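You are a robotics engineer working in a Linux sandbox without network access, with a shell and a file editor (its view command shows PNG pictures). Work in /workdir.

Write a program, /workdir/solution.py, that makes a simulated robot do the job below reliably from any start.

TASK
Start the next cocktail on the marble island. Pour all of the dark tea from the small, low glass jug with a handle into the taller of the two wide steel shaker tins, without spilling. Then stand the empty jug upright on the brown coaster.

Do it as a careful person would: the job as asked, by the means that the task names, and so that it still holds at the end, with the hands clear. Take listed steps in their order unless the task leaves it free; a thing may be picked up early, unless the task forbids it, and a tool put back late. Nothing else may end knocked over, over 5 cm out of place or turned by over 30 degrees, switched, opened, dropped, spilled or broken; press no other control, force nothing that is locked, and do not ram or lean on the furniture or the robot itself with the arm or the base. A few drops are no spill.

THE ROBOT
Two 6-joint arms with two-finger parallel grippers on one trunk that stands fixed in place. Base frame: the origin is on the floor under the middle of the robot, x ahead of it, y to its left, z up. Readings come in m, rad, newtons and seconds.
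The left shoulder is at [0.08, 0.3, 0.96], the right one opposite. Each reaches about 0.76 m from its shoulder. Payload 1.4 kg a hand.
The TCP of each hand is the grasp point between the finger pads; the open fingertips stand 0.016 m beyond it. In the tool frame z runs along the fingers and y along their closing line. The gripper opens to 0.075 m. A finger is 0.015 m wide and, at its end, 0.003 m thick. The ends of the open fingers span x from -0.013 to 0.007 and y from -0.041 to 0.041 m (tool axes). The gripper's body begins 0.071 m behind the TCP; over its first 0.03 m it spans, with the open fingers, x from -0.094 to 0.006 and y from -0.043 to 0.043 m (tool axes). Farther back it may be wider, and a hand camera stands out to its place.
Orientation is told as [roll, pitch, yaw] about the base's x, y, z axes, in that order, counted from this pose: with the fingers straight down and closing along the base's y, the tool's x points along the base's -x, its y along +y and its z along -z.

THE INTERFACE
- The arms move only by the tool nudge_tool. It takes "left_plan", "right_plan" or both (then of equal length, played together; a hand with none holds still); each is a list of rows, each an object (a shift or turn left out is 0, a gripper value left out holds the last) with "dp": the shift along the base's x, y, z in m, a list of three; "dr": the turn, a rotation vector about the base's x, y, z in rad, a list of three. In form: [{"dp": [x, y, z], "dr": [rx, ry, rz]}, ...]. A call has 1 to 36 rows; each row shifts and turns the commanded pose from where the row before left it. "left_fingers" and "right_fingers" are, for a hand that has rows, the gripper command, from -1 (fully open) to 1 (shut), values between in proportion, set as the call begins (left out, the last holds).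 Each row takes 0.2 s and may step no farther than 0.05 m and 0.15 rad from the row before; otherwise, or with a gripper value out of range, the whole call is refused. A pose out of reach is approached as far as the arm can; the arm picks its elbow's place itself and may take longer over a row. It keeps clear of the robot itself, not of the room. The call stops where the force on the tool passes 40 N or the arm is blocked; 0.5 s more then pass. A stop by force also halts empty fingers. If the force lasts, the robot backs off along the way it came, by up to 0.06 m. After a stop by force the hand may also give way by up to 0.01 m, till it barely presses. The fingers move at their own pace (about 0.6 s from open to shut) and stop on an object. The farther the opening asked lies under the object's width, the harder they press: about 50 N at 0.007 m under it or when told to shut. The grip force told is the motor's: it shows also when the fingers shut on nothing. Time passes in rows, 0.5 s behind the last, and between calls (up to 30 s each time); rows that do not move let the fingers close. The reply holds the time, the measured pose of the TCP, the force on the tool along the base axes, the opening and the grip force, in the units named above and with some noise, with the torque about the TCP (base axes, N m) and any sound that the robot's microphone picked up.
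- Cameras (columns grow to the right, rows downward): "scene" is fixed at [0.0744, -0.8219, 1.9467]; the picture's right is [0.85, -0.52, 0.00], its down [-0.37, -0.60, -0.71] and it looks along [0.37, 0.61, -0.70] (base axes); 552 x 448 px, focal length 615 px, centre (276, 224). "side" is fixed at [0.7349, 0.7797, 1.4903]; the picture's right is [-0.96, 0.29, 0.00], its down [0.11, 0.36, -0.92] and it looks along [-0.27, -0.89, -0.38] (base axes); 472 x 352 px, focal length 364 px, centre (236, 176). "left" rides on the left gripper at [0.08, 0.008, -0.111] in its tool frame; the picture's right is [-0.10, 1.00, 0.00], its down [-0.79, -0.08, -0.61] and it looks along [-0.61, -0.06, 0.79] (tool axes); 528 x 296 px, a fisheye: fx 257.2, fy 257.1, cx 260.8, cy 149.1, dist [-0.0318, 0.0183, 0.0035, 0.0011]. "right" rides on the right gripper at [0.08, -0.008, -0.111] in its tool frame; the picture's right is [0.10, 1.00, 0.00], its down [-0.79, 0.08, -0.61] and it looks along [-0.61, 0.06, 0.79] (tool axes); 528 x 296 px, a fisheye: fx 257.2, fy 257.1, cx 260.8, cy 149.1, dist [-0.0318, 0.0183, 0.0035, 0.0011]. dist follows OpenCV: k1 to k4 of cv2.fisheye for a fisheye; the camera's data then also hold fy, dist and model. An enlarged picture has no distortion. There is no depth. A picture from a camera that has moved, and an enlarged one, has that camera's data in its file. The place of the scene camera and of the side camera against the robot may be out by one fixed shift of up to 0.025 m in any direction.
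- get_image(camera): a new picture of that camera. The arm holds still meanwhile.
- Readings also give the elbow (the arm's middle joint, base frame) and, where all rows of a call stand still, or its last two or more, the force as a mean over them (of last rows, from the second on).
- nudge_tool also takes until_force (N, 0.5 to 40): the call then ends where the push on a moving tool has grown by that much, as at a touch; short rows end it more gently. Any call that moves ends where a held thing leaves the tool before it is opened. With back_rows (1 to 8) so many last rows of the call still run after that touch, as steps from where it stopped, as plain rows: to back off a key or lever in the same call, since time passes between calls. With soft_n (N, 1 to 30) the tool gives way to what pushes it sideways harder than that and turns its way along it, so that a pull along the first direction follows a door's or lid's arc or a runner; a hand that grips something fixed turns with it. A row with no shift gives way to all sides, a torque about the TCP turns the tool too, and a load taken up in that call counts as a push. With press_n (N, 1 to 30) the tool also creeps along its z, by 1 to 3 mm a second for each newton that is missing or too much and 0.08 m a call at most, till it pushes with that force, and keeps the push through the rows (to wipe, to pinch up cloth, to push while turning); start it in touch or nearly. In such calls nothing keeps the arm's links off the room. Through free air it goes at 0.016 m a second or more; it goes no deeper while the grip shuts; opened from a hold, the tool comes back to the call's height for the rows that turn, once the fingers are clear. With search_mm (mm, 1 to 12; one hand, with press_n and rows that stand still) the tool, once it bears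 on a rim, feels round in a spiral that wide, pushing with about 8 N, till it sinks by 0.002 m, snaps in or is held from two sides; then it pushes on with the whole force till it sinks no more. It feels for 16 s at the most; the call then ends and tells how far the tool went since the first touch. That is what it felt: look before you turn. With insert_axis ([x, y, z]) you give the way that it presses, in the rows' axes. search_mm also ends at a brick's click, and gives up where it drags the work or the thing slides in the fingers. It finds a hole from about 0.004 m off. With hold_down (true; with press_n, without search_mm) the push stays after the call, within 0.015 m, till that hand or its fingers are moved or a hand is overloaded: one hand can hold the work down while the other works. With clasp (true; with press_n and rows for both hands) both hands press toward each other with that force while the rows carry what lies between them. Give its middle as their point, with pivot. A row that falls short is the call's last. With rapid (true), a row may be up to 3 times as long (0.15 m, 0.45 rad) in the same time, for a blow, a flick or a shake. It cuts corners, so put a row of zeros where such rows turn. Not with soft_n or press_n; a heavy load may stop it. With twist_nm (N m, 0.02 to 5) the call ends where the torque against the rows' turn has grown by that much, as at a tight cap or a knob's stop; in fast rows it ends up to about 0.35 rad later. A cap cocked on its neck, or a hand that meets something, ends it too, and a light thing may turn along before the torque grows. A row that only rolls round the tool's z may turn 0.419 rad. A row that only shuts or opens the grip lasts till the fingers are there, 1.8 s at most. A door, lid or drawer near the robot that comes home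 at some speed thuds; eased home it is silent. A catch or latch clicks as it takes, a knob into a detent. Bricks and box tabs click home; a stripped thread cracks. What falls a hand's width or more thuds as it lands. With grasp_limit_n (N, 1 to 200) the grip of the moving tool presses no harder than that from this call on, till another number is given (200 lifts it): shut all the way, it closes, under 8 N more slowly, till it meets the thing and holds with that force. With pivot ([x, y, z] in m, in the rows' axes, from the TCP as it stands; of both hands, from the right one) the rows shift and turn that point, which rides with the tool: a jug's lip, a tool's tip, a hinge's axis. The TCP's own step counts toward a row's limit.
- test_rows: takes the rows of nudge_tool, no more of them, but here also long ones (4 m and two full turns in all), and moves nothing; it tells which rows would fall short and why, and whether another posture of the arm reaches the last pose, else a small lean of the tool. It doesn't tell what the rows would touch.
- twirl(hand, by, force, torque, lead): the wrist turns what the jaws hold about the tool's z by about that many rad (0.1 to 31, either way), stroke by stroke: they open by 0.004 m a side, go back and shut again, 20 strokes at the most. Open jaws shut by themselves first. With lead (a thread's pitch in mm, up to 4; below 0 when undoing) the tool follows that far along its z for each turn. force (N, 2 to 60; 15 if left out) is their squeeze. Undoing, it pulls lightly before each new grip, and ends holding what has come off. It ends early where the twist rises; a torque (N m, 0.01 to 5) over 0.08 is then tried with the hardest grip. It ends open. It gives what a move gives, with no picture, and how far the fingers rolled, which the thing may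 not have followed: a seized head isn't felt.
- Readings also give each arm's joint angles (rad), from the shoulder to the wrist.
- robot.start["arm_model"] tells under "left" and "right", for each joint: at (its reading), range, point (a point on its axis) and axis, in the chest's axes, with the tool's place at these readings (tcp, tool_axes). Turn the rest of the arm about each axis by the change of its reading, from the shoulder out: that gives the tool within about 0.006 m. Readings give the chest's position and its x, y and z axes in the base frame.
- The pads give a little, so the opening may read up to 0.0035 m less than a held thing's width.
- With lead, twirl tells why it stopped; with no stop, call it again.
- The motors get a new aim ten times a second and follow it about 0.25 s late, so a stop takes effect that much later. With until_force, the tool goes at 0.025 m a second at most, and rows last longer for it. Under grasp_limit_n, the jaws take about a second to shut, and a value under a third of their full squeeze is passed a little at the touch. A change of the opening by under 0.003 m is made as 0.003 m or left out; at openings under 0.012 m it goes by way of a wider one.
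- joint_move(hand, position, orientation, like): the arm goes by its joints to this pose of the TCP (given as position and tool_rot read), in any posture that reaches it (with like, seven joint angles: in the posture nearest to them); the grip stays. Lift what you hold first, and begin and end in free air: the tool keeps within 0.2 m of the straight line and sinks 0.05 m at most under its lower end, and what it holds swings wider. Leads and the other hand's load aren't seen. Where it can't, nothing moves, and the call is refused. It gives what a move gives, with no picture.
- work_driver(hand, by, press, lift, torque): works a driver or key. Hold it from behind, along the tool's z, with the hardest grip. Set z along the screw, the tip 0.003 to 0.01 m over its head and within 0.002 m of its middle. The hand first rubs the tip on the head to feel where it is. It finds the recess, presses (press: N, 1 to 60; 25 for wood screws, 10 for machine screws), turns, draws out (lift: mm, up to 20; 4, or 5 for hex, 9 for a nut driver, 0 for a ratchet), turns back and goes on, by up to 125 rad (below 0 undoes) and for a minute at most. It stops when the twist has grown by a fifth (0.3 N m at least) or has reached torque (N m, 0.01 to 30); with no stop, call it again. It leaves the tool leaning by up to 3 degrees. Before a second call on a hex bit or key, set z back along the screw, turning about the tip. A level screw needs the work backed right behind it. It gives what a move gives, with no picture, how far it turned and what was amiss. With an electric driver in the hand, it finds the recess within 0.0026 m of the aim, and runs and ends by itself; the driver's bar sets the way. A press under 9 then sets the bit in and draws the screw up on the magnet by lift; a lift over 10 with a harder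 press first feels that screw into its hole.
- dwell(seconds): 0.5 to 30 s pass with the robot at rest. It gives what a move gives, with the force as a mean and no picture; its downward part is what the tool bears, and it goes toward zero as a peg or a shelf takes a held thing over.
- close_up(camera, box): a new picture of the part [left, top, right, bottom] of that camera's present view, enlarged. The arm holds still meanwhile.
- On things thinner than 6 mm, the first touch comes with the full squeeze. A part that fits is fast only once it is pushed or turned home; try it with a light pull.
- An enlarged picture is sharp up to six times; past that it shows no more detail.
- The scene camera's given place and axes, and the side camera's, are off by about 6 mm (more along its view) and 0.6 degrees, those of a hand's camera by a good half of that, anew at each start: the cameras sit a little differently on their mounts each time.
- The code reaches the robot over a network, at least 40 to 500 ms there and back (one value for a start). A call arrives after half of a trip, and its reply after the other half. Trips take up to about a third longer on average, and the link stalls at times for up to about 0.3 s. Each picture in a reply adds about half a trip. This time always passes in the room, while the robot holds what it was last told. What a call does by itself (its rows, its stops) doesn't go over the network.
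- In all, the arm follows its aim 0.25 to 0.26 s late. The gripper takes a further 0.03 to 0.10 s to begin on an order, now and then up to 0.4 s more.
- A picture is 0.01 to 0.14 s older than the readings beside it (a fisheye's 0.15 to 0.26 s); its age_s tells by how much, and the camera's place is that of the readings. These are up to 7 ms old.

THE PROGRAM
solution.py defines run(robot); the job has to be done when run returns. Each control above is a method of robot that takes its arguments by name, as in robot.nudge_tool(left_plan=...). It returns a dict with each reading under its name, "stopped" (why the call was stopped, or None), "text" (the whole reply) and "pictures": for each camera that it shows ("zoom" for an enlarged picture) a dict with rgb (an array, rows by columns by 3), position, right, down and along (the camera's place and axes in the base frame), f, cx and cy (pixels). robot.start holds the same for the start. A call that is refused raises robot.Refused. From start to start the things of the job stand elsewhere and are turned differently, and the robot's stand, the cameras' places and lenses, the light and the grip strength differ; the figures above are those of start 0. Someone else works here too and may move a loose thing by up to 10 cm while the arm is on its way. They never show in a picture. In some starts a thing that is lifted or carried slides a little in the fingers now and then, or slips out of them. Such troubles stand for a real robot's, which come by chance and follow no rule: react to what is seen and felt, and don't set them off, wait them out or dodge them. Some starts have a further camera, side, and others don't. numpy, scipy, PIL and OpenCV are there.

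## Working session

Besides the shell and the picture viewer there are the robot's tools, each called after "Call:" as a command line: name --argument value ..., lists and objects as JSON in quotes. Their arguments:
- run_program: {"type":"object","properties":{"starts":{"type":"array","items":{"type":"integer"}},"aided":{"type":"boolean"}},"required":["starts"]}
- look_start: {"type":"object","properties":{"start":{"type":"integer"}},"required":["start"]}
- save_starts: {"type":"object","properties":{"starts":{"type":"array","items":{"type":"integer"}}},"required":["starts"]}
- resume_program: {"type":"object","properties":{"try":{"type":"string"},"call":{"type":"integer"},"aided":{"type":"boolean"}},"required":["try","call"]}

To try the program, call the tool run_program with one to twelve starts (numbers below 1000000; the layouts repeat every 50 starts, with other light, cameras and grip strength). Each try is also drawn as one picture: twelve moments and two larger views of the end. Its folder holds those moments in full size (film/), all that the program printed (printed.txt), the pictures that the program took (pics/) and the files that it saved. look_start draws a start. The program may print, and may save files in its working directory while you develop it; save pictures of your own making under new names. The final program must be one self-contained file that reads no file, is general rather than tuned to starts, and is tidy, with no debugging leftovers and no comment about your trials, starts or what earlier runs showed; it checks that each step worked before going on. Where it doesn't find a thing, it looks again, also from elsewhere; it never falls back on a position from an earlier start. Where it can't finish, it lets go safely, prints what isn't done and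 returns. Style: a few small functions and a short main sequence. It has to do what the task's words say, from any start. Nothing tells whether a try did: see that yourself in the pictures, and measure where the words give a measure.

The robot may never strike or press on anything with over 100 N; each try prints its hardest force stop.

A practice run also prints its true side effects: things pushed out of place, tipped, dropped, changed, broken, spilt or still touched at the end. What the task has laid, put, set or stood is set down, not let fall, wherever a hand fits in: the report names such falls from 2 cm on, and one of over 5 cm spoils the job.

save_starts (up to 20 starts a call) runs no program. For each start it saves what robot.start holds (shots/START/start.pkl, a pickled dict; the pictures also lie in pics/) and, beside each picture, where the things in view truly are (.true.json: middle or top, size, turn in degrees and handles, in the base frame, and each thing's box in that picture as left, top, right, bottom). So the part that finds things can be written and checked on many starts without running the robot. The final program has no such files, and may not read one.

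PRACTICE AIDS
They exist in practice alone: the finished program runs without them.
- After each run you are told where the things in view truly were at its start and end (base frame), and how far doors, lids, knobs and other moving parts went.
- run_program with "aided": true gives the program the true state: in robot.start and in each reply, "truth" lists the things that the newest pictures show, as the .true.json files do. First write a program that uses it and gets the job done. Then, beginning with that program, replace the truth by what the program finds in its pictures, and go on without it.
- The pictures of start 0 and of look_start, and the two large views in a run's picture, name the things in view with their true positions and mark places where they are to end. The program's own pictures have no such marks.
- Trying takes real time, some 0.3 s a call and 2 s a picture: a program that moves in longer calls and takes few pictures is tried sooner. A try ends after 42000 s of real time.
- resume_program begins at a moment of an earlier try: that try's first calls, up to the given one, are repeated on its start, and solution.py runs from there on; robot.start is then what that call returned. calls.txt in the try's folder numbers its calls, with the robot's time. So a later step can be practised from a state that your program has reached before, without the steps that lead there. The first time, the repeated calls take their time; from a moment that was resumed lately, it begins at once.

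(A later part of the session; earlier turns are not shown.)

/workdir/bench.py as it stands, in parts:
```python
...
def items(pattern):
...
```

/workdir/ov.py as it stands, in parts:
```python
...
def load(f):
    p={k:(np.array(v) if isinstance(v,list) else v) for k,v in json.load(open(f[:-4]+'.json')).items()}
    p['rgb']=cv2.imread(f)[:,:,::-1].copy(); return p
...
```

```bash
cd /workdir; cat src/c_find.py; cat harness.py; cat brief.py; ls runs/043_start76; cat runs/043_start76/printed.txt | head -40
```

```text
# ---------------------------------------------------------------- finding the things

class Kind(NamedTuple):
    """What a thing looks like."""
    name: str
    outline: Callable
    middle: float       # height of the point that cameras aim at
    disc: tuple         # radius and height of its telling colour from above, and how much the disc's edge tells
    colour: Callable    # that colour's strength, from log red, green and blue against the marble
    sure: float         # agreement from which a fit counts in a search
    likely: float       # and where the thing is known to be
    image: Callable = np.asarray    # makes the picture in which its outline shows best


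JUG = Kind("jug", glass_outline, 0.033, (0.039, 0.03, 1), lambda r, g, b: 2.5 * (b - r), 0.1, 0.095)
TIN = Kind("tall tin", tin_outline, TIN_HEIGHT, (TIN_RIM, TIN_HEIGHT, 3),
           lambda r, g, b: 0.4 * g - b - 0.15, 0.23, 0.11)
COASTER = Kind("coaster", coaster_outline, COASTER_HEIGHT, (COASTER_RADIUS, COASTER_HEIGHT, 3),
               lambda r, g, b: 2 * (r - b) - 0.3, 0.26, 0.18, brownness)

# Expected errors of a guess: along and about the thing's axes, in m and rad.
WIDE = np.array([0.05, 0.05, 0.02, 0.02, 0.02, 0.05])
FIXED = np.array([0.02, 0.02, 0.02, 0.005, 0.005, 0.05])
FAR = np.array([0.025, 0.025, 0.025, 0.04, 0.04, 0.05])
NEAR = np.array([0.013, 0.013, 0.013, 0.04, 0.04, 0.05])
FINE = np.array([0.005, 0.005, 0.005, 0.03, 0.03, 0.05])
HELD = np.array([0.004, 0.003, 0.008, 0.03, 0.12, 0.04])


def likely_places(picture, kind):
    """Where on the counter the picture shows a disc of the thing's colour and size, best first."""
    step, (radius, height, edge_weight) = 0.002, kind.disc
    x, y = np.meshgrid(np.arange(0.33, 0.93, step), np.arange(-0.55, 0.55, step), indexing="ij")
    grid = np.dstack([x, y, np.full_like(x, COUNTER_Z)])
    view = sample(picture["rgb"].astype(np.float32), *project(picture, grid + height * UP))
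    light = view.sum(-1)
    marble = np.median(view[light >= 0.6 * np.percentile(light, 90)], 0)
    cue = np.clip(kind.colour(*np.moveaxis(np.log((view + 8) / (marble + 8)), -1, 0)), 0, 1) * (light > 0)
    dv, du = np.mgrid[-34:35, -34:35]
    out, doubled = np.hypot(du, dv) * step / radius, 2 * np.arctan2(dv, du)
    disc, rim, around = (zone / zone.sum() for zone in (out < 0.9, abs(out - 1) < 0.03, (out > 1.1) & (out < 1.35)))
    edges = blurred(edge_field(view), 1.0)
    roundness = -(cv2.filter2D(edges[..., 0], -1, np.cos(doubled) * rim)
                  + cv2.filter2D(edges[..., 1], -1, np.sin(doubled) * rim))
    colour = cv2.filter2D(cue, -1, disc)
    score = colour - 0.3 * cv2.filter2D(cue, -1, around) + edge_weight * roundness
    score -= 1.5 * np.maximum(np.hypot(x - 0.5, y) - 0.25, 0)
    peaks = (score == cv2.dilate(score, np.ones((31, 31)))) & (colour > 0.3) & (x > 0.4) & (x < 0.82) & (abs(y) < 0.47)
    return [upright(place) for place in grid[peaks][np.argsort(-score[peaks])[:4]]]


def on_counter(pose, camera, is_fixed):
    """The pose put on the counter by what the camera knows least: a fixed one the range, a hand's its pitch."""
    ray, drop = place_of(pose) - camera["position"], camera["position"][2] - COUNTER_Z
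    scale = drop / -ray[2] if is_fixed else np.sqrt(max(ray @ ray - drop ** 2, 0) / (ray[:2] @ ray[:2]))
    return upright([*(camera["position"] + scale * ray)[:2], COUNTER_Z], yaw_of(pose))


class Sight:
    """Where the things stand. The fixed cameras set the frame; a hand's camera fits that hand into it."""

    def __init__(self, robot, hands):
        self.robot, self.hands = robot, {hand.name: hand for hand in hands}
        self.fixed = [camera for camera in ("scene", "side") if camera in robot.start["pictures"]]
        self.at = {}
        self.picture = None     # the newest enlarged picture

    def posts(self, *kinds):
        sizes = {TIN: (TIN_RIM, TIN_HEIGHT), JUG: (JUG_RIM, JUG_HEIGHT)}
        return [(*self.at[kind][:2, 3], sizes[kind][0], self.at[kind][2, 3] + sizes[kind][1])
                for kind in kinds if kind in self.at]

    def placed(self, camera, picture):
        """The picture with a hand camera's place corrected as the hand's is."""
        offset = self.hands[camera].offset if camera in self.hands else 0
        return {**picture, "position": np.add(picture["position"], offset)}

    def enlarge(self, camera, kind, pose, radius):
        """Take an enlarged picture of the thing at this pose; False if that is out of view."""
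        view = self.robot.start["pictures"][camera]
        if camera in self.hands:
            pose = self.hands[camera].first_pose @ np.linalg.inv(self.hands[camera].pose) @ pose
        point = apply(pose, kind.middle * UP)[0]
        centre, size = np.array(project(view, point)), np.array(view["rgb"].shape[1::-1])
        if (centre < 0).any() or (centre > size).any():
            return False
        half = radius * pixels_per_metre(view, point)
        box = [int(edge) for edge in (*np.clip(centre - half, 0, size - 20), *np.clip(centre + half, 20, size))]
        self.picture = self.placed(camera, self.robot.close_up(camera=camera, box=box)["pictures"]["zoom"])
        self.picture["edges"] = edge_field(kind.image(self.picture["rgb"]))
        return True

    def measure(self, camera, kind, guess, spread, searching=False):
        """The thing's pose near the guess as this camera sees it, and the fit's agreement: 0 if it isn't there."""
        if not self.enlarge(camera, kind, guess, 0.06 + 2 * spread[0]):
            return guess, 0.0
        if camera in self.fixed and kind is not TIN and TIN in self.at:
            mouth = place_of(self.at[TIN]) + ring(1.05 * TIN_RIM, TIN_HEIGHT, np.linspace(0, 6, 24))[:, :3]
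            hidden = np.stack(project(self.picture, mouth), 1).astype(np.int32)
            cv2.fillConvexPoly(self.picture["edges"], hidden, (0, 0, 0))
        middle = kind.middle * UP
        pose, quality = fit(self.picture, [kind.outline], guess, spread, middle)
        if kind is JUG:
            as_guessed = pose @ frame(rotvec=wrap(yaw_of(guess) - yaw_of(pose)) * UP)
            turned = turned_to_fit(self.picture, as_guessed, 0.0 if searching else 0.18)
            pose, quality = fit(self.picture, [glass_outline, handle_outline], turned, np.minimum(spread, FINE), middle)
        is_near = apart(stood_up(pose, middle), guess) < 2.4 * spread[0] or searching and quality > 1.5 * kind.sure
        return pose, quality if is_near and quality > kind.likely else 0.0

    def guesses(self, picture, kind, spread):
        """Where to look for the thing: by its colour, and at and around its last place if it has one."""
        places = likely_places(picture, kind)
        if kind not in self.at:
            return [(place, spread) for place in places]
        last = self.at[kind]
        moved = [place for place in places if 0.02 < apart(place, last) < 0.15]
        return [(place, spread) for place in (last, *moved)] + [(last, WIDE)]

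    def is_hidden(self, camera, kind):
        """Whether an arm stands between this fixed camera and the thing's last place."""
        if kind not in self.at:
            return False
        eye = self.robot.start["pictures"][camera]["position"]
        ray = np.linspace(eye, apply(self.at[kind], kind.middle * UP), 100)
        arms = [[*apply(hand.pose, HAND_BALLS[2:6, :3]), *arm_slack(hand, hand.pose)[1]]
                for hand in self.hands.values()]
        return np.linalg.norm(ray - np.vstack(arms), axis=-1).min() < 0.055

    def search(self, kind, cameras):
        """Find the thing with one of these cameras; whether that worked."""
        for camera in cameras:
            is_fixed = camera in self.fixed
            if is_fixed and kind is JUG and self.is_hidden(camera, kind):
                continue    # an arm's edges can pass for the faint ones of glass
            picture = self.placed(camera, self.robot.get_image(camera=camera)["pictures"][camera])
            best, found = kind.sure, None
            for guess, spread in self.guesses(picture, kind, FIXED if is_fixed else FAR):
                if best > 1.3 * kind.sure or spread is WIDE and (found is not None or kind is not JUG):
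                    break
                pose, quality = self.measure(camera, kind, guess, spread, searching=True)
                if kind in self.at:
                    quality *= 1.25 if apart(pose, self.at[kind]) < 0.012 else 1.0
                if quality > best and abs(pose[2, 3] - COUNTER_Z) < 0.05:
                    best, found = quality, pose
            if found is not None:
                self.at[kind] = on_counter(found, picture, True) if is_fixed else stood_up(found, kind.middle * UP)
                return True
        return False

    def align(self, hand):
        """Correct the hand's place roughly, by a thing that it sees from afar and a fixed camera sees too."""
        for kind in (JUG, COASTER):
            if self.search(kind, self.fixed):
                pose, quality = self.measure(hand.name, kind, self.at[kind], FAR)
                if quality:
                    seen = 0.6 * place_of(pose) + 0.4 * place_of(on_counter(pose, self.picture, False))
                    return hand.relocate(place_of(self.at[kind]) - seen)

    def track(self, hand, kind, spread, point):
        """Whether the hand sees the thing about where it should be; if so, this point of it corrects the hand."""
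        hand.wait()
        pose, quality = self.measure(hand.name, kind, self.at[kind], spread)
        if quality:
            hand.relocate(place_of(self.at[kind]) - place_of(stood_up(pose, point)))
            hand.lean = np.cross(UP, pose[:3, 2])
            self.at[kind] = upright(place_of(self.at[kind]), yaw_of(pose))
        return quality > 0

    def confirm(self, hand, kind, point):
        """Track the thing, and search if it is not in its place; always for the tin, which reflections can mimic."""
        if kind is TIN:
            self.search(TIN, self.fixed)
        return (self.track(hand, kind, NEAR, point)
                or self.search(kind, self.fixed + [hand.name]) and self.track(hand, kind, FAR, point))

    def follow(self, hand, pinch):
        """Where the jug stands that this hand is sliding: as it is seen, or else as the pinch would have it."""
        hand.wait()
        guess = stood_up(hand.pose @ np.linalg.inv(pinch), place_of(pinch))
        pose, quality = self.measure(hand.name, JUG, guess, NEAR)
        jug = stood_up(pose, place_of(pinch)) if quality else guess
        self.at[JUG] = upright([*jug[:2, 3], self.at[JUG][2, 3]], yaw_of(jug))
        return self.at[JUG]

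    def check_grip(self, hand):
        """Measure how the jug now lies in the fingers of the resting hand, and return its pose."""
        jug, pinch = hand.pose @ np.linalg.inv(hand.grip), place_of(hand.grip)
        if self.enlarge(hand.name, JUG, jug, 0.08):
            (kept, kept_quality), (swung, swung_quality) = (
                fit(self.picture, [glass_outline, handle_outline], guess, HELD, pinch)
                for guess in (jug, jug @ frame(pinch, (0, 0.35, 0)) @ frame(-pinch)))
            if max(kept_quality, swung_quality) > JUG.likely:
                jug = swung if swung_quality > kept_quality + 0.005 else kept
                hand.grip = np.linalg.inv(jug) @ hand.pose
        return jug


# ================= dev harness (not part of the final program)
import re, pickle, traceback, time
_run = run
def run(robot):
    TR={}; TEXT=[]; LOG=[]; ST={'t':0,'call':0,'job':None,'prev':{}}
    def say(*a): TEXT.append(f"{ST['call']:3d} {ST['t']:5.0f} "+' '.join(map(str,a)))
    def mm(v): return (np.asarray(v)*1000).round().astype(int).tolist()
    NAMES={'jug':'small glass jug','tall tin':'large shaker tin','coaster':'coaster'}
    def note(r):
        for t in r.get('truth') or []:
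            n=t['name']
            if n in NAMES.values() and n in TR and np.linalg.norm(np.subtract(TR[n]['centre'],t['centre']))>0.012 and n!='small glass jug':
                say('MOVED',n,TR[n]['centre'],'->',t['centre'],TR[n]['yaw'],t['yaw']); print('moved:',n)
            if n=='small glass jug': ST['touched']=ST['job'] is not None and any(h.grip is not None for h in ST['job'].hands)
            TR[n]=t
        ST['t']=r.get('time_s',ST['t'])
    def tpose(kind):
        t=TR.get(NAMES[kind.name])
        if t is None: return None
        y=np.radians(t['yaw']); c=np.array(t['centre'])
        return upright(c-0.0333*UP+0.01*level(y),y) if kind is JUG else upright([*c[:2],COUNTER_Z])
    class R:
        Refused=robot.Refused; start=robot.start
        def __getattr__(s,n):
            def f(**k):
                ST['call']+=1; r=getattr(robot,n)(**k); note(r)
                if n=='nudge_tool':
                    hs=[h for h in (ST['job'].hands if ST['job'] else []) if h.name+'_plan' in k and not (any(o.partner is h for o in ST['job'].hands) or h.grip is None and any(o.grip is not None for o in ST['job'].hands))]
                    for h in hs:
                        if h.grip is None: ST['path']=0
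                        else:
                            rows=k[h.name+'_plan']; m=re.search(r'in row (\d+)',r['stopped'] or '')
                            ST['path']=ST.get('path',0)+sum(np.linalg.norm(w.get('dp',0)) for w in rows[:int(m[1]) if m else None])
                            if h.partner: say('  two',mm(ST['path']),'gaps',mm(r['right_finger_gap']),mm(r['left_finger_gap']),round(r['right_finger_force']),round(r['left_finger_force']))
                            if m or r[h.name+'_finger_gap']<0.002: say('  PATH',mm(ST['path']),'z',mm(r[h.name+'_position'][2]-0.944))
                    if any(v==1 for a,v in k.items() if a.endswith('fingers')): ST['touched']=True
                    if r['stopped'] or 'out of reach' in r['text']: h=[a[:-5] for a in k if a.endswith('_plan')][0]; say('  STOP',h,(r['stopped'] or '')[:60],[l.split('(',1)[1][:90] for l in r['text'].split('\n') if 'reach' in l][:1],np.round(r[h+'_joint angles'],2).tolist())
                return r
            return f
    note(robot.start); G=globals(); _fit=G['fit']; LAST={}
    def fit2(picture,outlines,guess,spread,pivot):
        pose,q=_fit(picture,outlines,guess,spread,pivot)
        if not(spread is HELD and LAST and q<LAST['q']+0.005): LAST.update(pose=pose,q=q,picture=picture)
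        return pose,q
    G['fit']=fit2
    def keep(**k):
        p={a:b for a,b in LAST['picture'].items() if a not in('edges','rgb')}; p['jpg']=cv2.imencode('.png',LAST['picture']['rgb'])[1]
        LOG.append(dict(k,z=p,fit=LAST['pose'],q=LAST['q'],truth={n:TR.get(n) for n in NAMES.values()},call=ST['call']))
    def wrap_method(cls,name,before=None,after=None):
        f=getattr(cls,name)
        def g(s,*a,**k):
            c=before(s,*a,**k) if before else None
            r=f(s,*a,**k)
            if after: after(s,c,r,*a,**k)
            return r
        setattr(cls,name,g)
    def m_after(s,c,r,camera,kind,guess,spread,searching=False):
        r=r[0] if r[1] else None
        if not LAST: say('  measure',camera,kind.name,'out of view'); return
        P=LAST['pose']; T=tpose(kind); pt=kind.middle*UP; keep(camera=camera,kind=kind.name,guess=guess,spread=spread,ok=r is not None)
        say(f"  #{len(LOG)-1} {camera} {kind.name} s{spread[0]*1000:.0f} q{LAST['q']:.2f}",'' if r is not None else 'REJECT','-guess',mm((apply(P,pt)-apply(guess,pt))[0]),'-true',T is not None and mm((apply(P,pt)-apply(T,pt))[0]),f"yaw{np.degrees(wrap(yaw_of(P)-yaw_of(T))):.0f} tilt{np.degrees(np.arccos(P[2,2])):.0f}" if kind is JUG and T is not None else '')
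    wrap_method(Sight,'measure',lambda *a,**k:LAST.clear(),m_after)
    def g_after(s,old,r,hand):
        if not LAST: return
        keep(camera=hand.name,kind='held',guess=hand.pose@np.linalg.inv(old),spread=HELD,ok=True); g=hand.grip; t=TR.get('small glass jug',{})
        rgb=s.picture['rgb'].astype(np.float32)+8; tint=np.log(rgb[...,2]/rgb[...,1]); pts=0.03*level(np.radians(np.r_[-130:-59:5,60:131:5]))+0.008*UP
        tea=np.median(sample(tint,*project(s.picture,apply(r[None],pts))))-np.median(tint)
        say(f"  #{len(LOG)-1} grip q{LAST['q']:.2f}",mm(place_of(g)-place_of(HANDLE_GRIP)),'rot',np.degrees(step_between(HANDLE_GRIP,g)[1]).round().tolist(),'gap',hand.gap,'true tilt',t.get('tilt'),'z',t.get('foot_top_z',[0])[0],'p',mm(ST.get('path',0)),f'tea {tea:.2f}')
    wrap_method(Sight,'check_grip',lambda s,h:(LAST.clear(),h.grip)[1],g_after)
    for n in('survey','pour','land'): wrap_method(Job,n,lambda s,*a,n=n:(ST.update(job=s),say(n,*[getattr(x,'name',x) for x in a])))
    def twist(s,h):
        return ''
    wrap_method(Job,'grasp',lambda s,h,g:say('take',h.name,'H' if g is HANDLE_GRIP else 'W%.0f'%np.degrees(angle_of(place_of(g))),mm(hold_margin(h,s.sight.at[JUG],g,s.sight.posts(TIN))),'off',mm(h.offset)),lambda s,c,r,h,g:say('  miss',mm(place_of(np.linalg.inv(s.origin)@h.pose)-place_of(g)),mm(h.gap),round(h.squeeze),twist(s,h)))
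    def sl_after(s,c,r,h,p):
        j=TR['small glass jug']; say('  slid',c,'->',j.get('yaw'),'wanted',round(np.degrees(yaw_of(p))),ST.pop('fol',[]))
    wrap_method(Job,'slide',lambda s,h,p:TR.get('small glass jug',{}).get('yaw'),sl_after)
    wrap_method(Sight,'follow',None,lambda s,c,r,h,p:ST.setdefault('fol',[]).append((round(np.degrees(yaw_of(r))),round(TR['small glass jug']['yaw']))))
    wrap_method(Job,'put',lambda s,h,p:say('put',h.name,mm(place_of(p)),round(np.degrees(yaw_of(p)))),lambda s,c,r,h,p:say('  put off by',mm(place_of(s.sight.at[JUG])-place_of(p))))
    def mv_after(s,c,r,*w,**k):
        if ST.get('td') is not None: ST['td'].append(mm(s.pose[2,3]-c[2,3]))
        if k.get('speed') in (0.04,0.06) and 'turn_speed' in k and s.grip is not None: ST['lag']=mm(place_of(s.pose)-place_of(w[-1])); ST['stage']=apply(np.linalg.inv(as_read(s,ST['job'].sight.at[TIN],np.eye(4)))@w[-1]@np.linalg.inv(s.grip),np.array([-0.01,0,0.0335]))[0]-place_of(ST['job'].sight.at[TIN])-TIN_HEIGHT*UP
    def tr_after(s,c,r,hand,kind,spread,point):
        if ST.get('stage') is not None and 'truth' in robot.start:
            j=TR['small glass jug']; say('   stage',j['tilt'],mm(np.subtract(j['centre'],TR['large shaker tin']['centre'])-0.0875*UP-ST.pop('stage')),'lag',ST['lag'])
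    wrap_method(Sight,'track',None,tr_after)
    wrap_method(Hand,'move',lambda s,*a,**k:s.pose,mv_after)
    wrap_method(Hand,'touch_down',lambda s:ST.update(td=[]),lambda s,c,r:(say('  down',ST['td']),ST.update(td=None)))
    def lf_after(s,c,r,h,hp):
        R().get_image(camera=h.name); j=TR['small glass jug']; say('  lifted',j['centre'],j['tilt'])
    wrap_method(Job,'lift',None,lf_after)
    wrap_method(Hand,'open_to',None,lambda s,c,r,*a,**k:ST.setdefault('gaps',[]).append((mm(s.gap),round(s.squeeze))))
    wrap_method(Hand,'shut',lambda s:ST.update(gaps=[]),lambda s,c,r:len(ST['gaps'])>3 and say('  shut',ST['gaps']))
    wrap_method(Sight,'is_hidden',None,lambda s,c,r,cam,k:r and say('  hidden',cam))
    _pp=G['plan_pour']
    def pp(h,tin,posts):
        r=_pp(h,tin,posts); say('  pourplan',mm(r[1]),'lean',np.degrees(h.lean[:2]).round().tolist(),'short',mm(apart(r[0][2]@frame((0,0,JUG_HEIGHT)),r[0][4]@frame((0,0,JUG_HEIGHT))))); return r
    G['plan_pour']=pp
    _print=print
    def print2(*a): say('PRINT',*a); _print(*a)
    G['print']=print2
    try: _run(R())
    except Exception: say(traceback.format_exc()); _print(traceback.format_exc()[-600:])
    finally:
        j,c=tpose(JUG),tpose(COASTER)
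        if j is not None: say('final',mm(place_of(j)-place_of(c)))
        pickle.dump(LOG,open('log.pkl','wb')); open('text.txt','w').write('\n'.join(TEXT)+'\n')
import sys,re,glob
for f in sorted(glob.glob(f'runs/{sys.argv[1]}/text.txt')):
    print('==',f.split('/')[1]); o=[]
    for l in open(f):
        t=l[10:].strip(); m=re.match(r'#(\d+) (\w+) (.*?) s(\d+) q([\d.]+) (REJECT)? ?-guess (\[.*?\]) -true (\[.*?\]|False) ?(yaw(-?\d+))?',t)
        if m:
            i,cam,kind,s,q,rej,g,tr,_,yaw=m.groups(); g=eval(g); q=float(q); lim={'jug':.13,'tall tin':.23,'coaster':.2}[kind]
            far=max(map(abs,g))>(7 if s=='8' else 20 if s=='13' else 40) or (tr!='False' and max(map(abs,eval(tr)))>35)
            if rej or q<lim or far or (yaw and abs(int(yaw))>4): o.append(f"#{i} {cam} {kind} s{s} q{q} {rej or ''} g{g} t{tr} y{yaw}")
        elif 'grip' in t and t.startswith('#'):
            m=re.match(r'#(\d+) grip q([\d.]+) (\[.*?\]) rot (\[.*?\]).*tea (.*)',t); p,r=eval(m[3]),eval(m[4])
            o.append(f"g{int(r[1])}" +(f"(#{m[1]} q{m[2]} {p} {r})" if float(m[2])<.12 or max(map(abs,p))>7 or max(abs(r[0]),abs(r[2]))>3 else '')+f"t{m[5][:-1] if 0 else m[5]}".replace('0.','.'))
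        elif t.startswith('jug-tin'):
            a,b=[eval(x) for x in re.findall(r'\[.*?\]',t)]; o.append('err'+str([x-y for x,y in zip(a,b)]))
        elif t.startswith('stage'): o.append(re.sub(r'stage (\d+) (\[.*?\]).*',r's\1\2',t))
        elif t.startswith(('survey','poured True','pour','put r','put l')) and not t.startswith('poured False'): continue
        else: o.append(re.sub(r' gap.*','',t)[:110] if not l.startswith(('Trace','  File')) else l)
    print(' | '.join(o).replace(', ',','))
calls.txt
film
film.png
log.pkl
pics
printed.txt
solution.py
text.txt
Trouble while pouring the tea into the tall tin: the fingers did not get to the jug.
Trouble while pouring the tea into the tall tin: the fingers did not get to the jug.
Trouble while pouring the tea into the tall tin: the fingers did not get to the jug.
Trouble while pouring the tea into the tall tin: the right hand did not get clear of the jug.
Trouble while pouring the tea into the tall tin: the right hand did not get clear of the jug.
Trouble while pouring the tea into the tall tin: the right hand did not get clear of the jug.
Trouble while pouring the tea into the tall tin: the right hand did not get clear of the jug.
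Trouble while pouring the tea into the tall tin: the right hand did not get clear of the jug.
Trouble while pouring the tea into the tall tin: the right hand did not get clear of the jug.
Trouble while pouring the tea into the tall tin: the right hand did not get clear of the jug.
Not done: pouring the tea into the tall tin and standing the jug on the coaster
```

```bash
cd /workdir; python brief.py '043_start76*' | cut -c1-5000; wc -l runs/043_start76/calls.txt
```

```text
== 043_start76
take left H 46 off [14,25,6] | miss [2,0,1] 6 53 | slid 0.0 -> 22.0 wanted 22 [(0,0),(23,22)] | take left W45 102 off [6,21,6] | miss [1,-3,3] 7 53 | #19 left jug s13 q0.19  g[2,0,-1] t[12,21,0] y5 | slid 12.0 -> 19.0 wanted 24 [(16,12),(24,19)] | take right H 33 off [-5,-8,-19] | PRINT Trouble while pouring the tea into the tall tin: the fingers did not get to the jug. | take left W45 108 off [13,25,5] | miss [1,-2,3] 7 53 | #29 left jug s13 q0.19  g[-2,-4,0] t[13,21,-1] y8 | #30 left jug s13 q0.2  g[1,1,-1] t[12,19,-1] y8 | slid 25.0 -> 31.0 wanted 40 [(33,25),(39,31)] | take right H 16 off [0,1,-18] | PRINT Trouble while pouring the tea into the tall tin: the fingers did not get to the jug. | STOP right  ['row 6: the arm would meet the other arm; short by 0.008 m and 0.017 rad)'] [0.61,0.59,0.0,1.1 | STOP right  ['row 2: the arm would meet the other arm; short by 0.005 m and 0.017 rad)'] [0.61,0.58,0.0,1.1 | STOP right  ['row 2: the arm would meet the other arm; short by 0.005 m and 0.017 rad)'] [0.61,0.58,0.0,1.1 | STOP right  ['row 1: the arm would meet the other arm; short by 0.003 m and 0.0 rad)'] [0.61,0.58,0.0,1.19,| take left W45 104 off [11,23,4] | miss [1,-3,3] 7 53 | #40 left jug s13 q0.2  g[-2,-5,1] t[11,21,0] y7 | slid 30.0 -> 36.0 wanted 44 [(37,30),(40,36)] | take right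 H 21 off [2,-5,-17] | #43 scene tall tin s20 q0.2  g[1,0,-1] t[7,21,-1] yNone | #44 scene tall tin s20 q0.07 REJECT g[21,11,-3] t[-48,23,-3] yNone | PRINT Trouble while pouring the tea into the tall tin: the fingers did not get to the jug. | STOP right  ['row 5: the arm would meet the other arm; short by 0.009 m and 0.017 rad)'] [0.6,0.71,0.0,0.99 | STOP right  ['row 2: the arm would meet the other arm; short by 0.006 m and 0.017 rad)'] [0.6,0.71,0.0,0.99 | STOP right  ['row 2: the arm would meet the other arm; short by 0.006 m and 0.017 rad)'] [0.6,0.71,0.0,0.99 | STOP right  ['row 2: the arm would meet the other arm; short by 0.006 m and 0.0 rad)'] [0.6,0.71,0.0,0.99, | STOP right  ['row 2: the arm would meet the other arm; short by 0.006 m and 0.0 rad)'] [0.6,0.71,0.0,0.99, | STOP right  ['row 2: the arm would meet the other arm; short by 0.005 m and 0.0 rad)'] [0.6,0.71,0.0,0.99, | STOP right  ['row 2: the arm would meet the other arm; short by 0.005 m and 0.0 rad)'] [0.6,0.71,0.0,0.99, | STOP right  ['row 2: the arm would meet the other arm; short by 0.006 m and 0.0 rad)'] [0.6,0.71,0.0,0.99, | STOP right  ['row 1: the arm would meet the other arm; short by 0.003 m and 0.0 rad)'] [0.6,0.71,0.0,0.99, | STOP right  ['row 2: the arm would meet the other arm; short by 0.006 m and 0.0 rad)'] [0.6,0.71,0.0,0.99, | STOP right  ['row 1: the arm would meet the other arm; short by 0.003 m and 0.0 rad)'] [0.6,0.71,0.0,0.99, | PRINT Trouble while pouring the tea into the tall tin: the right hand did not get clear of the jug. | STOP right  ['row 2: the arm would meet the other arm; short by 0.005 m and 0.0 rad)'] [0.6,0.71,0.0,0.99, | STOP right  ['row 2: the arm would meet the other arm; short by 0.005 m and 0.0 rad)'] [0.6,0.71,0.0,0.99, | STOP right  ['row 2: the arm would meet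 the other arm; short by 0.006 m and 0.0 rad)'] [0.6,0.71,0.0,0.99, | STOP right  ['row 1: the arm would meet the other arm; short by 0.003 m and 0.0 rad)'] [0.6,0.71,0.0,0.99, | STOP right  ['row 1: the arm would meet the other arm; short by 0.003 m and 0.0 rad)'] [0.6,0.71,0.0,0.99, | STOP right  ['row 1: the arm would meet the other arm; short by 0.003 m and 0.0 rad)'] [0.6,0.71,0.0,0.99, | STOP right  ['row 1: the arm would meet the other arm; short by 0.003 m and 0.0 rad)'] [0.6,0.71,0.0,0.99, | STOP right  ['row 2: the arm would meet the other arm; short by 0.005 m and 0.0 rad)'] [0.6,0.71,0.0,0.99, | STOP right  ['row 1: the arm would meet the other arm; short by 0.003 m and 0.0 rad)'] [0.6,0.71,0.0,0.99, | STOP right  ['row 2: the arm would meet the other arm; short by 0.006 m and 0.0 rad)'] [0.6,0.71,0.0,0.99, | STOP right  ['row 1: the arm would meet the other arm; short by 0.003 m and 0.0 rad)'] [0.6,0.71,0.0,0.99, | STOP right  ['row 2: the arm would meet the other arm; short by 0.006 m and 0.0 rad)'] [0.6,0.71,0.0,0.99, | PRINT Trouble while pouring the tea into the tall tin: the right hand did not get clear of the jug. | STOP right  ['row 2: the arm would meet the other arm; short by 0.006 m and 0.0 rad)'] [0.6,0.71,0.0,0.99, | STOP right  ['row 2: the arm would meet the other arm; short by 0.005 m and 0.0 rad)'] [0.6,0.71,0.0,0.99, | STOP right  ['row 1: the arm would meet the other arm; short by 0.003 m and 0.0 rad)'] [0.6,0.71,0.0,0.99, | STOP right  ['row 2: the arm would meet the other arm; short by 0.006 m and 0.0 rad)'] [0.6,0.71,0.0,0.99, | STOP right  ['row 1: the arm would meet the other arm; short by 0.003 m and 0.0 rad)'] [0.6,0.71,0.0,0.99, | STOP right  ['row 1: the arm would meet the other arm; short by 0.003 m and 0.0 rad)'] [0.6,0.71,0.0,0.99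, | STOP right  ['row 2: the arm would meet the other arm; short by 0.005 m and 0.0 ra
285 runs/043_start76/calls.txt
```

```bash
cd /workdir; grep -v STOP runs/043_start76/text.txt | sed -n 1,75p | cut -c1-170; sed -n 55,90p runs/043_start76/calls.txt | cut -c1-200; ls runs/043_start76/pics | tr '\n' ' ' | cut -c1-1500
```

```text
  0     0 pour
  0     0 survey
  4     5   #0 scene tall tin s20 q0.37  -guess [-2, 3, 3] -true [3, 25, 3] 
  6     5   #1 scene jug s20 q0.25  -guess [2, 0, 1] -true [10, 21, 1] yaw1 tilt1
  8     5   #2 scene coaster s20 q0.53  -guess [-2, 2, 7] -true [1, 22, 7] 
 13    16   #3 scene jug s20 q0.18  -guess [-1, 1, 1] -true [9, 21, 2] yaw2 tilt1
 14    16   #4 left jug s25 q0.20  -guess [-16, -23, -10] -true [-6, -3, -10] yaw0 tilt2
 20    30   #5 scene jug s20 q0.24  -guess [-1, 1, 1] -true [9, 21, 2] yaw1 tilt1
 21    30   #6 right jug s25 q0.19  -guess [7, 8, 31] -true [18, 28, 31] yaw-2 tilt7
 22    37 take left H 46 off [14, 25, 6]
 25    42   #7 left jug s13 q0.20  -guess [6, 1, -2] -true [17, 21, -1] yaw1 tilt1
 27    42   #8 scene tall tin s20 q0.36  -guess [-1, 1, 2] -true [4, 23, 2] 
 30    49   #9 left jug s8 q0.18  -guess [2, 3, 0] -true [12, 23, 0] yaw1 tilt2
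 34    61   miss [2, 0, 1] 6 53 
 36    62   #10 left jug s13 q0.15  -guess [-8, -4, 3] -true [2, 18, 3] yaw-0 tilt3
 39    68   #11 left jug s13 q0.14  -guess [5, 3, 3] -true [8, 16, 2] yaw1 tilt1
 39    68   slid 0.0 -> 22.0 wanted 22 [(0, 0), (23, 22)]
 39    68 survey
 47    84   #12 scene tall tin s20 q0.36  -guess [-1, 2, 2] -true [4, 24, 2] 
 49    84   #13 scene jug s20 q0.23  -guess [1, 5, 2] -true [9, 22, 2] yaw1 tilt1
 51    84   #14 scene coaster s20 q0.54  -guess [-3, 2, 6] -true [1, 22, 6] 
 51    84 take left W45 102 off [6, 21, 6]
 54    94   #15 left jug s13 q0.24  -guess [-5, -6, -1] -true [5, 15, -1] yaw2 tilt2
 56    94   #16 scene tall tin s20 q0.36  -guess [-1, 2, 2] -true [4, 23, 2] 
 61   104   #17 left jug s8 q0.22  -guess [-2, 1, 3] -true [8, 22, 4] yaw2 tilt1
 66   117   miss [1, -3, 3] 7 53 
 68   118   #18 left jug s13 q0.20  -guess [-2, -4, 1] -true [12, 22, 1] yaw4 tilt1
 71   124   #19 left jug s13 q0.19  -guess [2, 0, -1] -true [12, 21, 0] yaw5 tilt3
 71   124   slid 12.0 -> 19.0 wanted 24 [(16, 12), (24, 19)]
 71   124 take right H 33 off [-5, -8, -19]
 74   131   #20 right jug s13 q0.18  -guess [-7, -6, 4] -true [4, 14, 3] yaw1 tilt6
 76   131   #21 scene tall tin s20 q0.34  -guess [-2, 3, 3] -true [3, 25, 3] 
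 79   138   #22 right jug s8 q0.16  -guess [1, -4, 3] -true [12, 16, 1] yaw1 tilt5
 82   144 PRINT Trouble while pouring the tea into the tall tin: the fingers did not get to the jug.
 93   171 pour
 93   171 survey
 95   171   #23 scene tall tin s20 q0.35  -guess [-1, 2, 2] -true [4, 24, 2] 
 97   171   #24 scene jug s20 q0.25  -guess [7, 23, 1] -true [9, 23, 1] yaw2 tilt1
 99   171   #25 scene coaster s20 q0.52  -guess [-3, 3, 7] -true [1, 22, 7] 
 99   171 take left W45 108 off [13, 25, 5]
102   180   #26 left jug s13 q0.25  -guess [3, -2, -3] -true [13, 21, -3] yaw3 tilt2
104   180   #27 scene tall tin s20 q0.36  -guess [-2, 2, 3] -true [3, 24, 3] 
107   188   #28 left jug s8 q0.24  -guess [-2, 3, 4] -true [8, 25, 5] yaw4 tilt3
112   201   miss [1, -2, 3] 7 53 
114   202   #29 left jug s13 q0.19  -guess [-2, -4, 0] -true [13, 21, -1] yaw8 tilt1
117   207   #30 left jug s13 q0.20  -guess [1, 1, -1] -true [12, 19, -1] yaw8 tilt4
117   207   slid 25.0 -> 31.0 wanted 40 [(33, 25), (39, 31)]
117   207 take right H 16 off [0, 1, -18]
120   214   #31 right jug s13 q0.21  -guess [-3, 7, 11] -true [8, 25, 9] yaw1 tilt9
122   214   #32 scene tall tin s20 q0.28  -guess [-2, 3, 3] -true [3, 24, 3] 
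125   221   #33 right jug s8 q0.15  -guess [1, -3, 2] -true [12, 15, 1] yaw2 tilt6
128   228 PRINT Trouble while pouring the tea into the tall tin: the fingers did not get to the jug.
143   259 pour
143   259 survey
145   259   #34 scene tall tin s20 q0.36  -guess [-1, 2, 2] -true [4, 24, 2] 
147   259   #35 scene jug s20 q0.25  -guess [9, 27, 1] -true [9, 23, 1] yaw1 tilt1
149   259   #36 scene coaster s20 q0.54  -guess [-4, 3, 7] -true [0, 23, 7] 
149   259 take left W45 104 off [11, 23, 4]
152   269   #37 left jug s13 q0.26  -guess [1, -3, -1] -true [11, 18, -1] yaw2 tilt4
154   269   #38 scene tall tin s20 q0.36  -guess [-2, 2, 2] -true [4, 24, 2] 
157   276   #39 left jug s8 q0.24  -guess [3, 2, 3] -true [12, 23, 3] yaw2 tilt2
163   291   miss [1, -3, 3] 7 53 
165   292   #40 left jug s13 q0.20  -guess [-2, -5, 1] -true [11, 21, 0] yaw7 tilt1
168   297   #41 left jug s13 q0.18  -guess [1, 1, -1] -true [11, 19, 2] yaw4 tilt3
168   297   slid 30.0 -> 36.0 wanted 44 [(37, 30), (40, 36)]
168   297 take right H 21 off [2, -5, -17]
171   304   #42 right jug s13 q0.20  -guess [-3, 0, 12] -true [7, 18, 10] yaw1 tilt8
173   304   #43 scene tall tin s20 q0.20  -guess [1, 0, -1] -true [7, 21, -1] 
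174   304   #44 scene tall tin s20 q0.07 REJECT -guess [21, 11, -3] -true [-48, 23, -3] 
177   312   #45 right jug s8 q0.17  -guess [3, -1, 1] -true [13, 17, -1] yaw1 tilt5
180   319 PRINT Trouble while pouring the tea into the tall tin: the fingers did not get to the jug.
187   330 pour
187   330 survey
194   338 PRINT Trouble while pouring the tea into the tall tin: the right hand did not get clear of the jug.
201   346 pour
55 95.8 s get_image
56 96.3 s close_up
57 100.0 s nudge_tool
58 101.4 s nudge_tool
59 102.8 s nudge_tool
60 104.1 s dwell
61 104.4 s close_up
62 108.4 s nudge_tool
63 109.7 s nudge_tool
64 113.3 s nudge_tool
65 115.3 s nudge_tool
66 117.2 s nudge_tool
67 118.5 s dwell
68 118.7 s close_up
69 122.4 s nudge_tool
70 123.6 s dwell
71 123.9 s close_up
72 129.4 s nudge_tool
73 130.6 s dwell
74 130.9 s close_up
75 132.7 s get_image
76 133.1 s close_up
77 136.2 s nudge_tool
78 137.5 s dwell
79 137.7 s close_up
80 141.2 s nudge_tool
81 142.7 s nudge_tool
82 144.3 s nudge_tool
83 146.1 s nudge_tool
84 148.4 s nudge_tool
85 150.6 s nudge_tool
86 152.8 s nudge_tool
87 156.7 s nudge_tool
88 158.5 s nudge_tool
89 160.4 s nudge_tool
90 162.8 s nudge_tool
000_left.json 000_left.png 000_right.json 000_right.png 000_scene.json 000_scene.png 000_side.json 000_side.png 004_scene.json 004_scene.png 005_zoom.json 005_zoom.png 006_scene.json 006_scene.png 007_zoom.json 007_zoom.png 008_scene.json 008_scene.png 009_zoom.json 009_zoom.png 014_scene.json 014_scene.png 015_zoom.json 015_zoom.png 016_zoom.json 016_zoom.png 023_scene.json 023_scene.png 024_zoom.json 024_zoom.png 025_zoom.json 025_zoom.png 031_zoom.json 031_zoom.png 032_scene.json 032_scene.png 033_zoom.json 033_zoom.png 037_zoom.json 037_zoom.png 045_zoom.json 045_zoom.png 049_zoom.json 049_zoom.png 058_scene.json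 058_scene.png 059_zoom.json 059_zoom.png 060_scene.json 060_scene.png 061_zoom.json 061_zoom.png 062_scene.json 062_scene.png 063_zoom.json 063_zoom.png 067_zoom.json 067_zoom.png 068_scene.json 068_scene.png 069_zoom.json 069_zoom.png 075_zoom.json 075_zoom.png 084_zoom.json 084_zoom.png 088_zoom.json 088_zoom.png 092_zoom.json 092_zoom.png 093_scene.json 093_scene.png 094_zoom.json 094_zoom.png 097_zoom.json 097_zoom.png 116_scene.json 116_scene.png 117_zoom.json 117_zoom.png 118_scene.json 118_scene.png 119_zoom.json 119_zoom.png 120_scene.json 120_scene.png 121_zoom.json 121_zoom.png 124_zoom.json 124_zoom.png 125_scene.json 125_scene.png 126_zoom.json 126_zoom.png 129_zoom.json 129_zoom.png 138_zoom.json 138_zoom.png 141_zoom.json 141_zoom.png 145_zoom.json 145_zoom.png 146_scene.json 146_scene.png 147_zoom.json 147_zoom.png 150_zoom.json 150_zoom.png 172_sc
```

View /workdir/runs/043_start76/film.png

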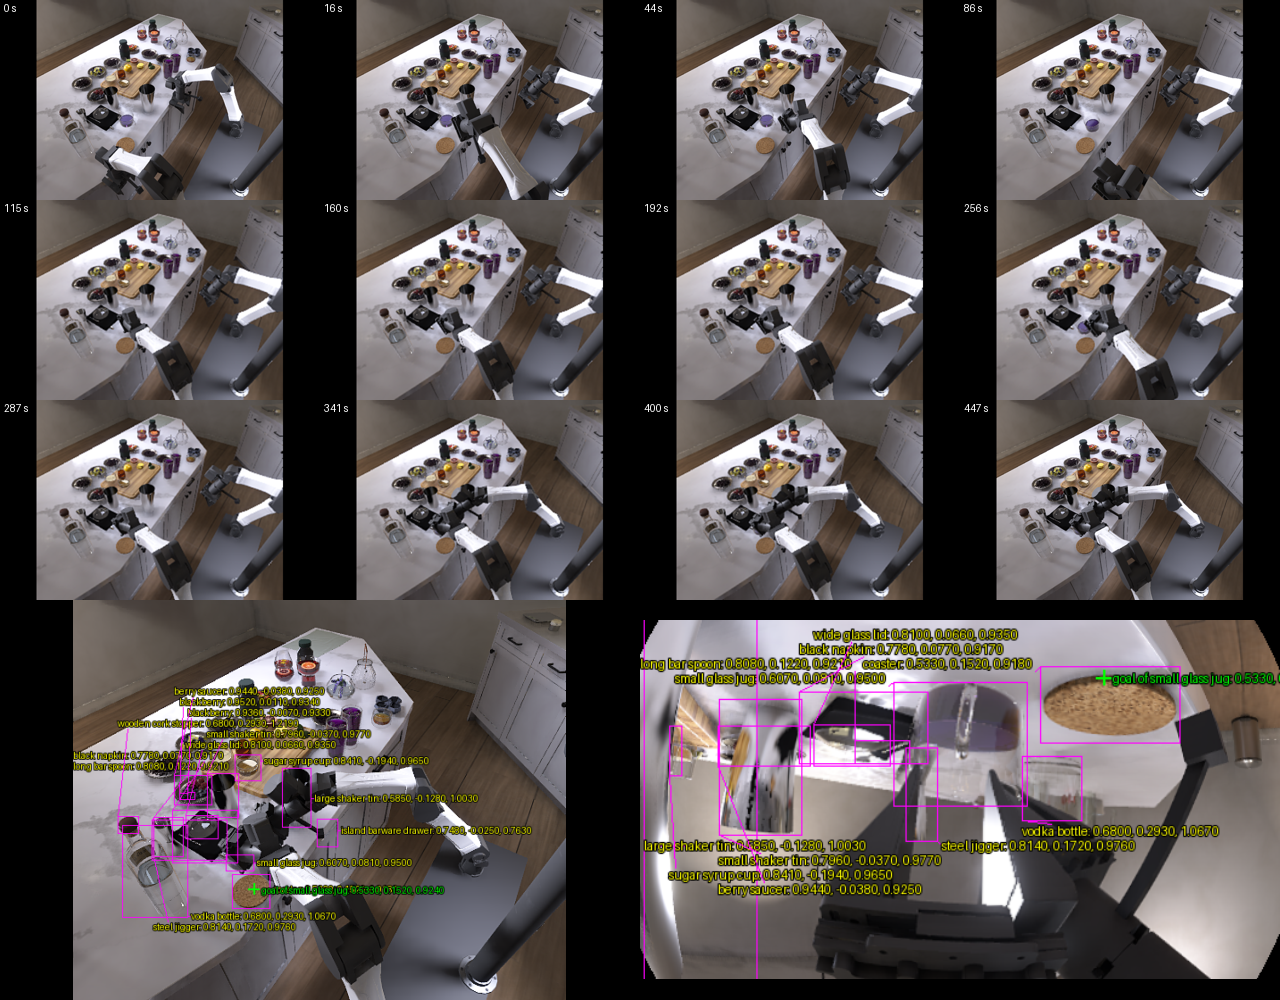

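```bash
cd /workdir; python - <<'E'
import json,glob
for n in ('092','094','097'):
    d=json.load(open(f'runs/043_start76/pics/{n}_zoom.json')); print(n,{k:v for k,v in d.items() if k in('position','along','camera')})
E
ls runs/043_start76/film; cat mk.sh; grep -v STOP runs/043_start77/text.txt | sed -n 20,60p | cut -c1-170;  grep STOP runs/043_start77/text.txt | head -3 | cut -c1-200
```

```text
092 {'position': [0.3434, -0.0648, 1.0178], 'along': [0.8932, 0.4493, -0.0161]}
094 {'position': [0.0982, 0.4945, 1.7569], 'along': [0.4002, -0.5935, -0.6983]}
097 {'position': [0.3783, -0.0334, 0.9786], 'along': [0.9135, 0.4066, -0.0073]}
00_0s.png
01_16s.png
02_44s.png
03_86s.png
04_115s.png
05_160s.png
06_192s.png
07_256s.png
08_287s.png
09_341s.png
10_400s.png
11_447s.png
#!/bin/bash
cd /workdir; if [ "$1" = final ]; then cat src/[a-e]_*.py > solution.py; else cat src/[a-e]_*.py harness.py > solution.py; fi; python -c "import solution" && wc -l solution.py
 50    90   #13 scene jug s20 q0.23  -guess [8, 10, -2] -true [3, -19, -2] yaw-0 tilt0
 52    90   #14 scene coaster s20 q0.47  -guess [1, 1, -2] -true [-2, -27, -2] 
 52    90 take left W45 108 off [-8, -29, 0]
 55    99   #15 left jug s13 q0.26  -guess [-1, -5, 2] -true [1, -25, 3] yaw3 tilt2
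 57    99   #16 scene tall tin s20 q0.35  -guess [0, 1, -1] -true [0, -21, -1] 
 61   108   #17 left jug s8 q0.23  -guess [-1, 0, 3] -true [2, -20, 3] yaw4 tilt5
 65   120   miss [0, -2, 2] 5 50 
 67   121   #18 left jug s13 q0.20  -guess [5, 3, 1] -true [4, -20, 0] yaw3 tilt2
 67   121   slid 50.0 -> 50.0 wanted 51 [(53, 50)]
 67   121 take right H 20 off [4, -37, -14]
 70   129   #19 right jug s13 q0.21  -guess [-5, -6, 7] -true [-1, -25, 6] yaw2 tilt3
 72   129   #20 scene tall tin s20 q0.36  -guess [1, 1, -2] -true [0, -21, -2] 
 75   136   #21 right jug s8 q0.16  -guess [6, 5, -4] -true [11, -13, -5] yaw-1 tilt3
 79   148   miss [1, -2, 0] 6 50 
 80   155   two 264 gaps 7 4 50 50
 81   157   two 307 gaps 7 4 50 50
 82   157   #22 grip q0.11 [3, -3, 16] rot [-6.0, -4.0, -4.0] gap 0.0068 true tilt 22 z 1.084 p 307 tea 0.08
 84   166 PRINT Trouble while pouring the tea into the tall tin: the jug slid in the fingers as it was lifted.
 94   190 pour
 94   190 survey
 96   190   #23 scene tall tin s20 q0.36  -guess [0, 0, -1] -true [0, -21, -1] 
 98   190   #24 scene jug s20 q0.06 REJECT -guess [-15, -18, -20] -true [5052, -108927, 60944] yaw83 tilt0
 99   190   #25 scene jug s20 q0.05 REJECT -guess [-15, 29, -6] -true [4999, -108925, 60959] yaw157 tilt0
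100   190   #26 scene jug s20 q0.06 REJECT -guess [-15, -27, -13] -true [5003, -108918, 60952] yaw159 tilt0
101   190   #27 scene jug s50 q0.08 REJECT -guess [-93, 70, 29] -true [4974, -108840, 60993] yaw89 tilt2
103   190   #28 side jug s20 q0.10  -guess [4, -9, 93] -true [5071, -108918, 61058] yaw51 tilt0
104   190   #29 side jug s20 q0.07 REJECT -guess [-40, -3, 71] -true [5034, -108852, 61035] yaw-27 tilt0
105   190   #30 side jug s50 q0.09 REJECT -guess [-88, 50, 32] -true [4980, -108860, 60996] yaw95 tilt1
107   190   #31 scene coaster s20 q0.48  -guess [1, 2, -1] -true [-2, -27, -1] 
112   212   #32 left jug s25 q0.10 REJECT -guess [63, -80, 38] -true [5130, -108990, 61002] yaw68 tilt5
113   212   #33 left jug s50 q0.08 REJECT -guess [25, -61, 59] -true [5093, -108970, 61023] yaw55 tilt1
119   225   #34 right jug s25 q0.09 REJECT -guess [15, 5, -32] -true [5083, -108905, 60932] yaw156 tilt4
120   225   #35 right jug s25 q0.09 REJECT -guess [-29, 3, 32] -true [4963, -108961, 60996] yaw-169 tilt1
121   225   #36 right jug s25 q0.08 REJECT -guess [-22, -42, 31] -true [4964, -108960, 60996] yaw-167 tilt2
122   225   #37 right jug s50 q0.09 REJECT -guess [30, -8, 50] -true [5097, -108917, 61014] yaw-102 tilt1
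123   236 take left W45 108 off [-5, -26, -2]
126   241   #38 left jug s13 q0.10  -guess [6, 12, 8] -true [5074, -108898, 60972] yaw-77 tilt5
129   246   #39 left jug s13 q0.06 REJECT -guess [15, -15, -4] -true [5083, -108925, 60961] yaw-93 tilt1
131   246   #40 scene jug s20 q0.05 REJECT -guess [-10, -13, -29] -true [5057, -108923, 60936] yaw84 tilt0
132   246   #41 scene jug s20 q0.07 REJECT -guess [-27, 15, 15] -true [4988, -108936, 60980] yaw-60 tilt0
133   246   #42 scene jug s20 q0.06 REJECT -guess [-24, -34, 0] -true [4997, -108925, 60965] yaw-61 tilt0
 83   164   STOP right stopped in row 19 (left hand): the held thing left the tool; [] [0.7, 0.22, 0.0, 1.55, 0.48, 1.57, -0.0]
```

```bash
cd /workdir; cp solution.py /tmp/solution_dev.py; cat > solution.py <<'E'
import numpy as np
def run(robot):
    r=robot.dwell(seconds=0.5)
    for k,v in r.items():
        if k.startswith(('left','right')): print(k,v)
    print(robot.start['text'][:1500])
    robot.get_image(camera='right'); robot.get_image(camera='left')
    r=robot.get_image(camera='side')
    p=r['pictures']['side']; d=np.array([0.5,0.02,0.98])-p['position']; u=p['cx']+p['f']*d@p['right']/(d@p['along']); v=p['cy']+p['f']*d@p['down']/(d@p['along'])
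    robot.close_up(camera='side',box=[int(u-80),int(v-70),int(u+80),int(v+70)])
    r=robot.get_image(camera='scene')
    p=r['pictures']['scene']; d=np.array([0.5,0.02,0.98])-p['position']; u=p['cx']+p['f']*d@p['right']/(d@p['along']); v=p['cy']+p['f']*d@p['down']/(d@p['along'])
    robot.close_up(camera='scene',box=[int(u-100),int(v-90),int(u+100),int(v+90)])
    for t in r['truth']:
        if 'jug' in t['name']: print(t)
E
```

```text
(no output)
```

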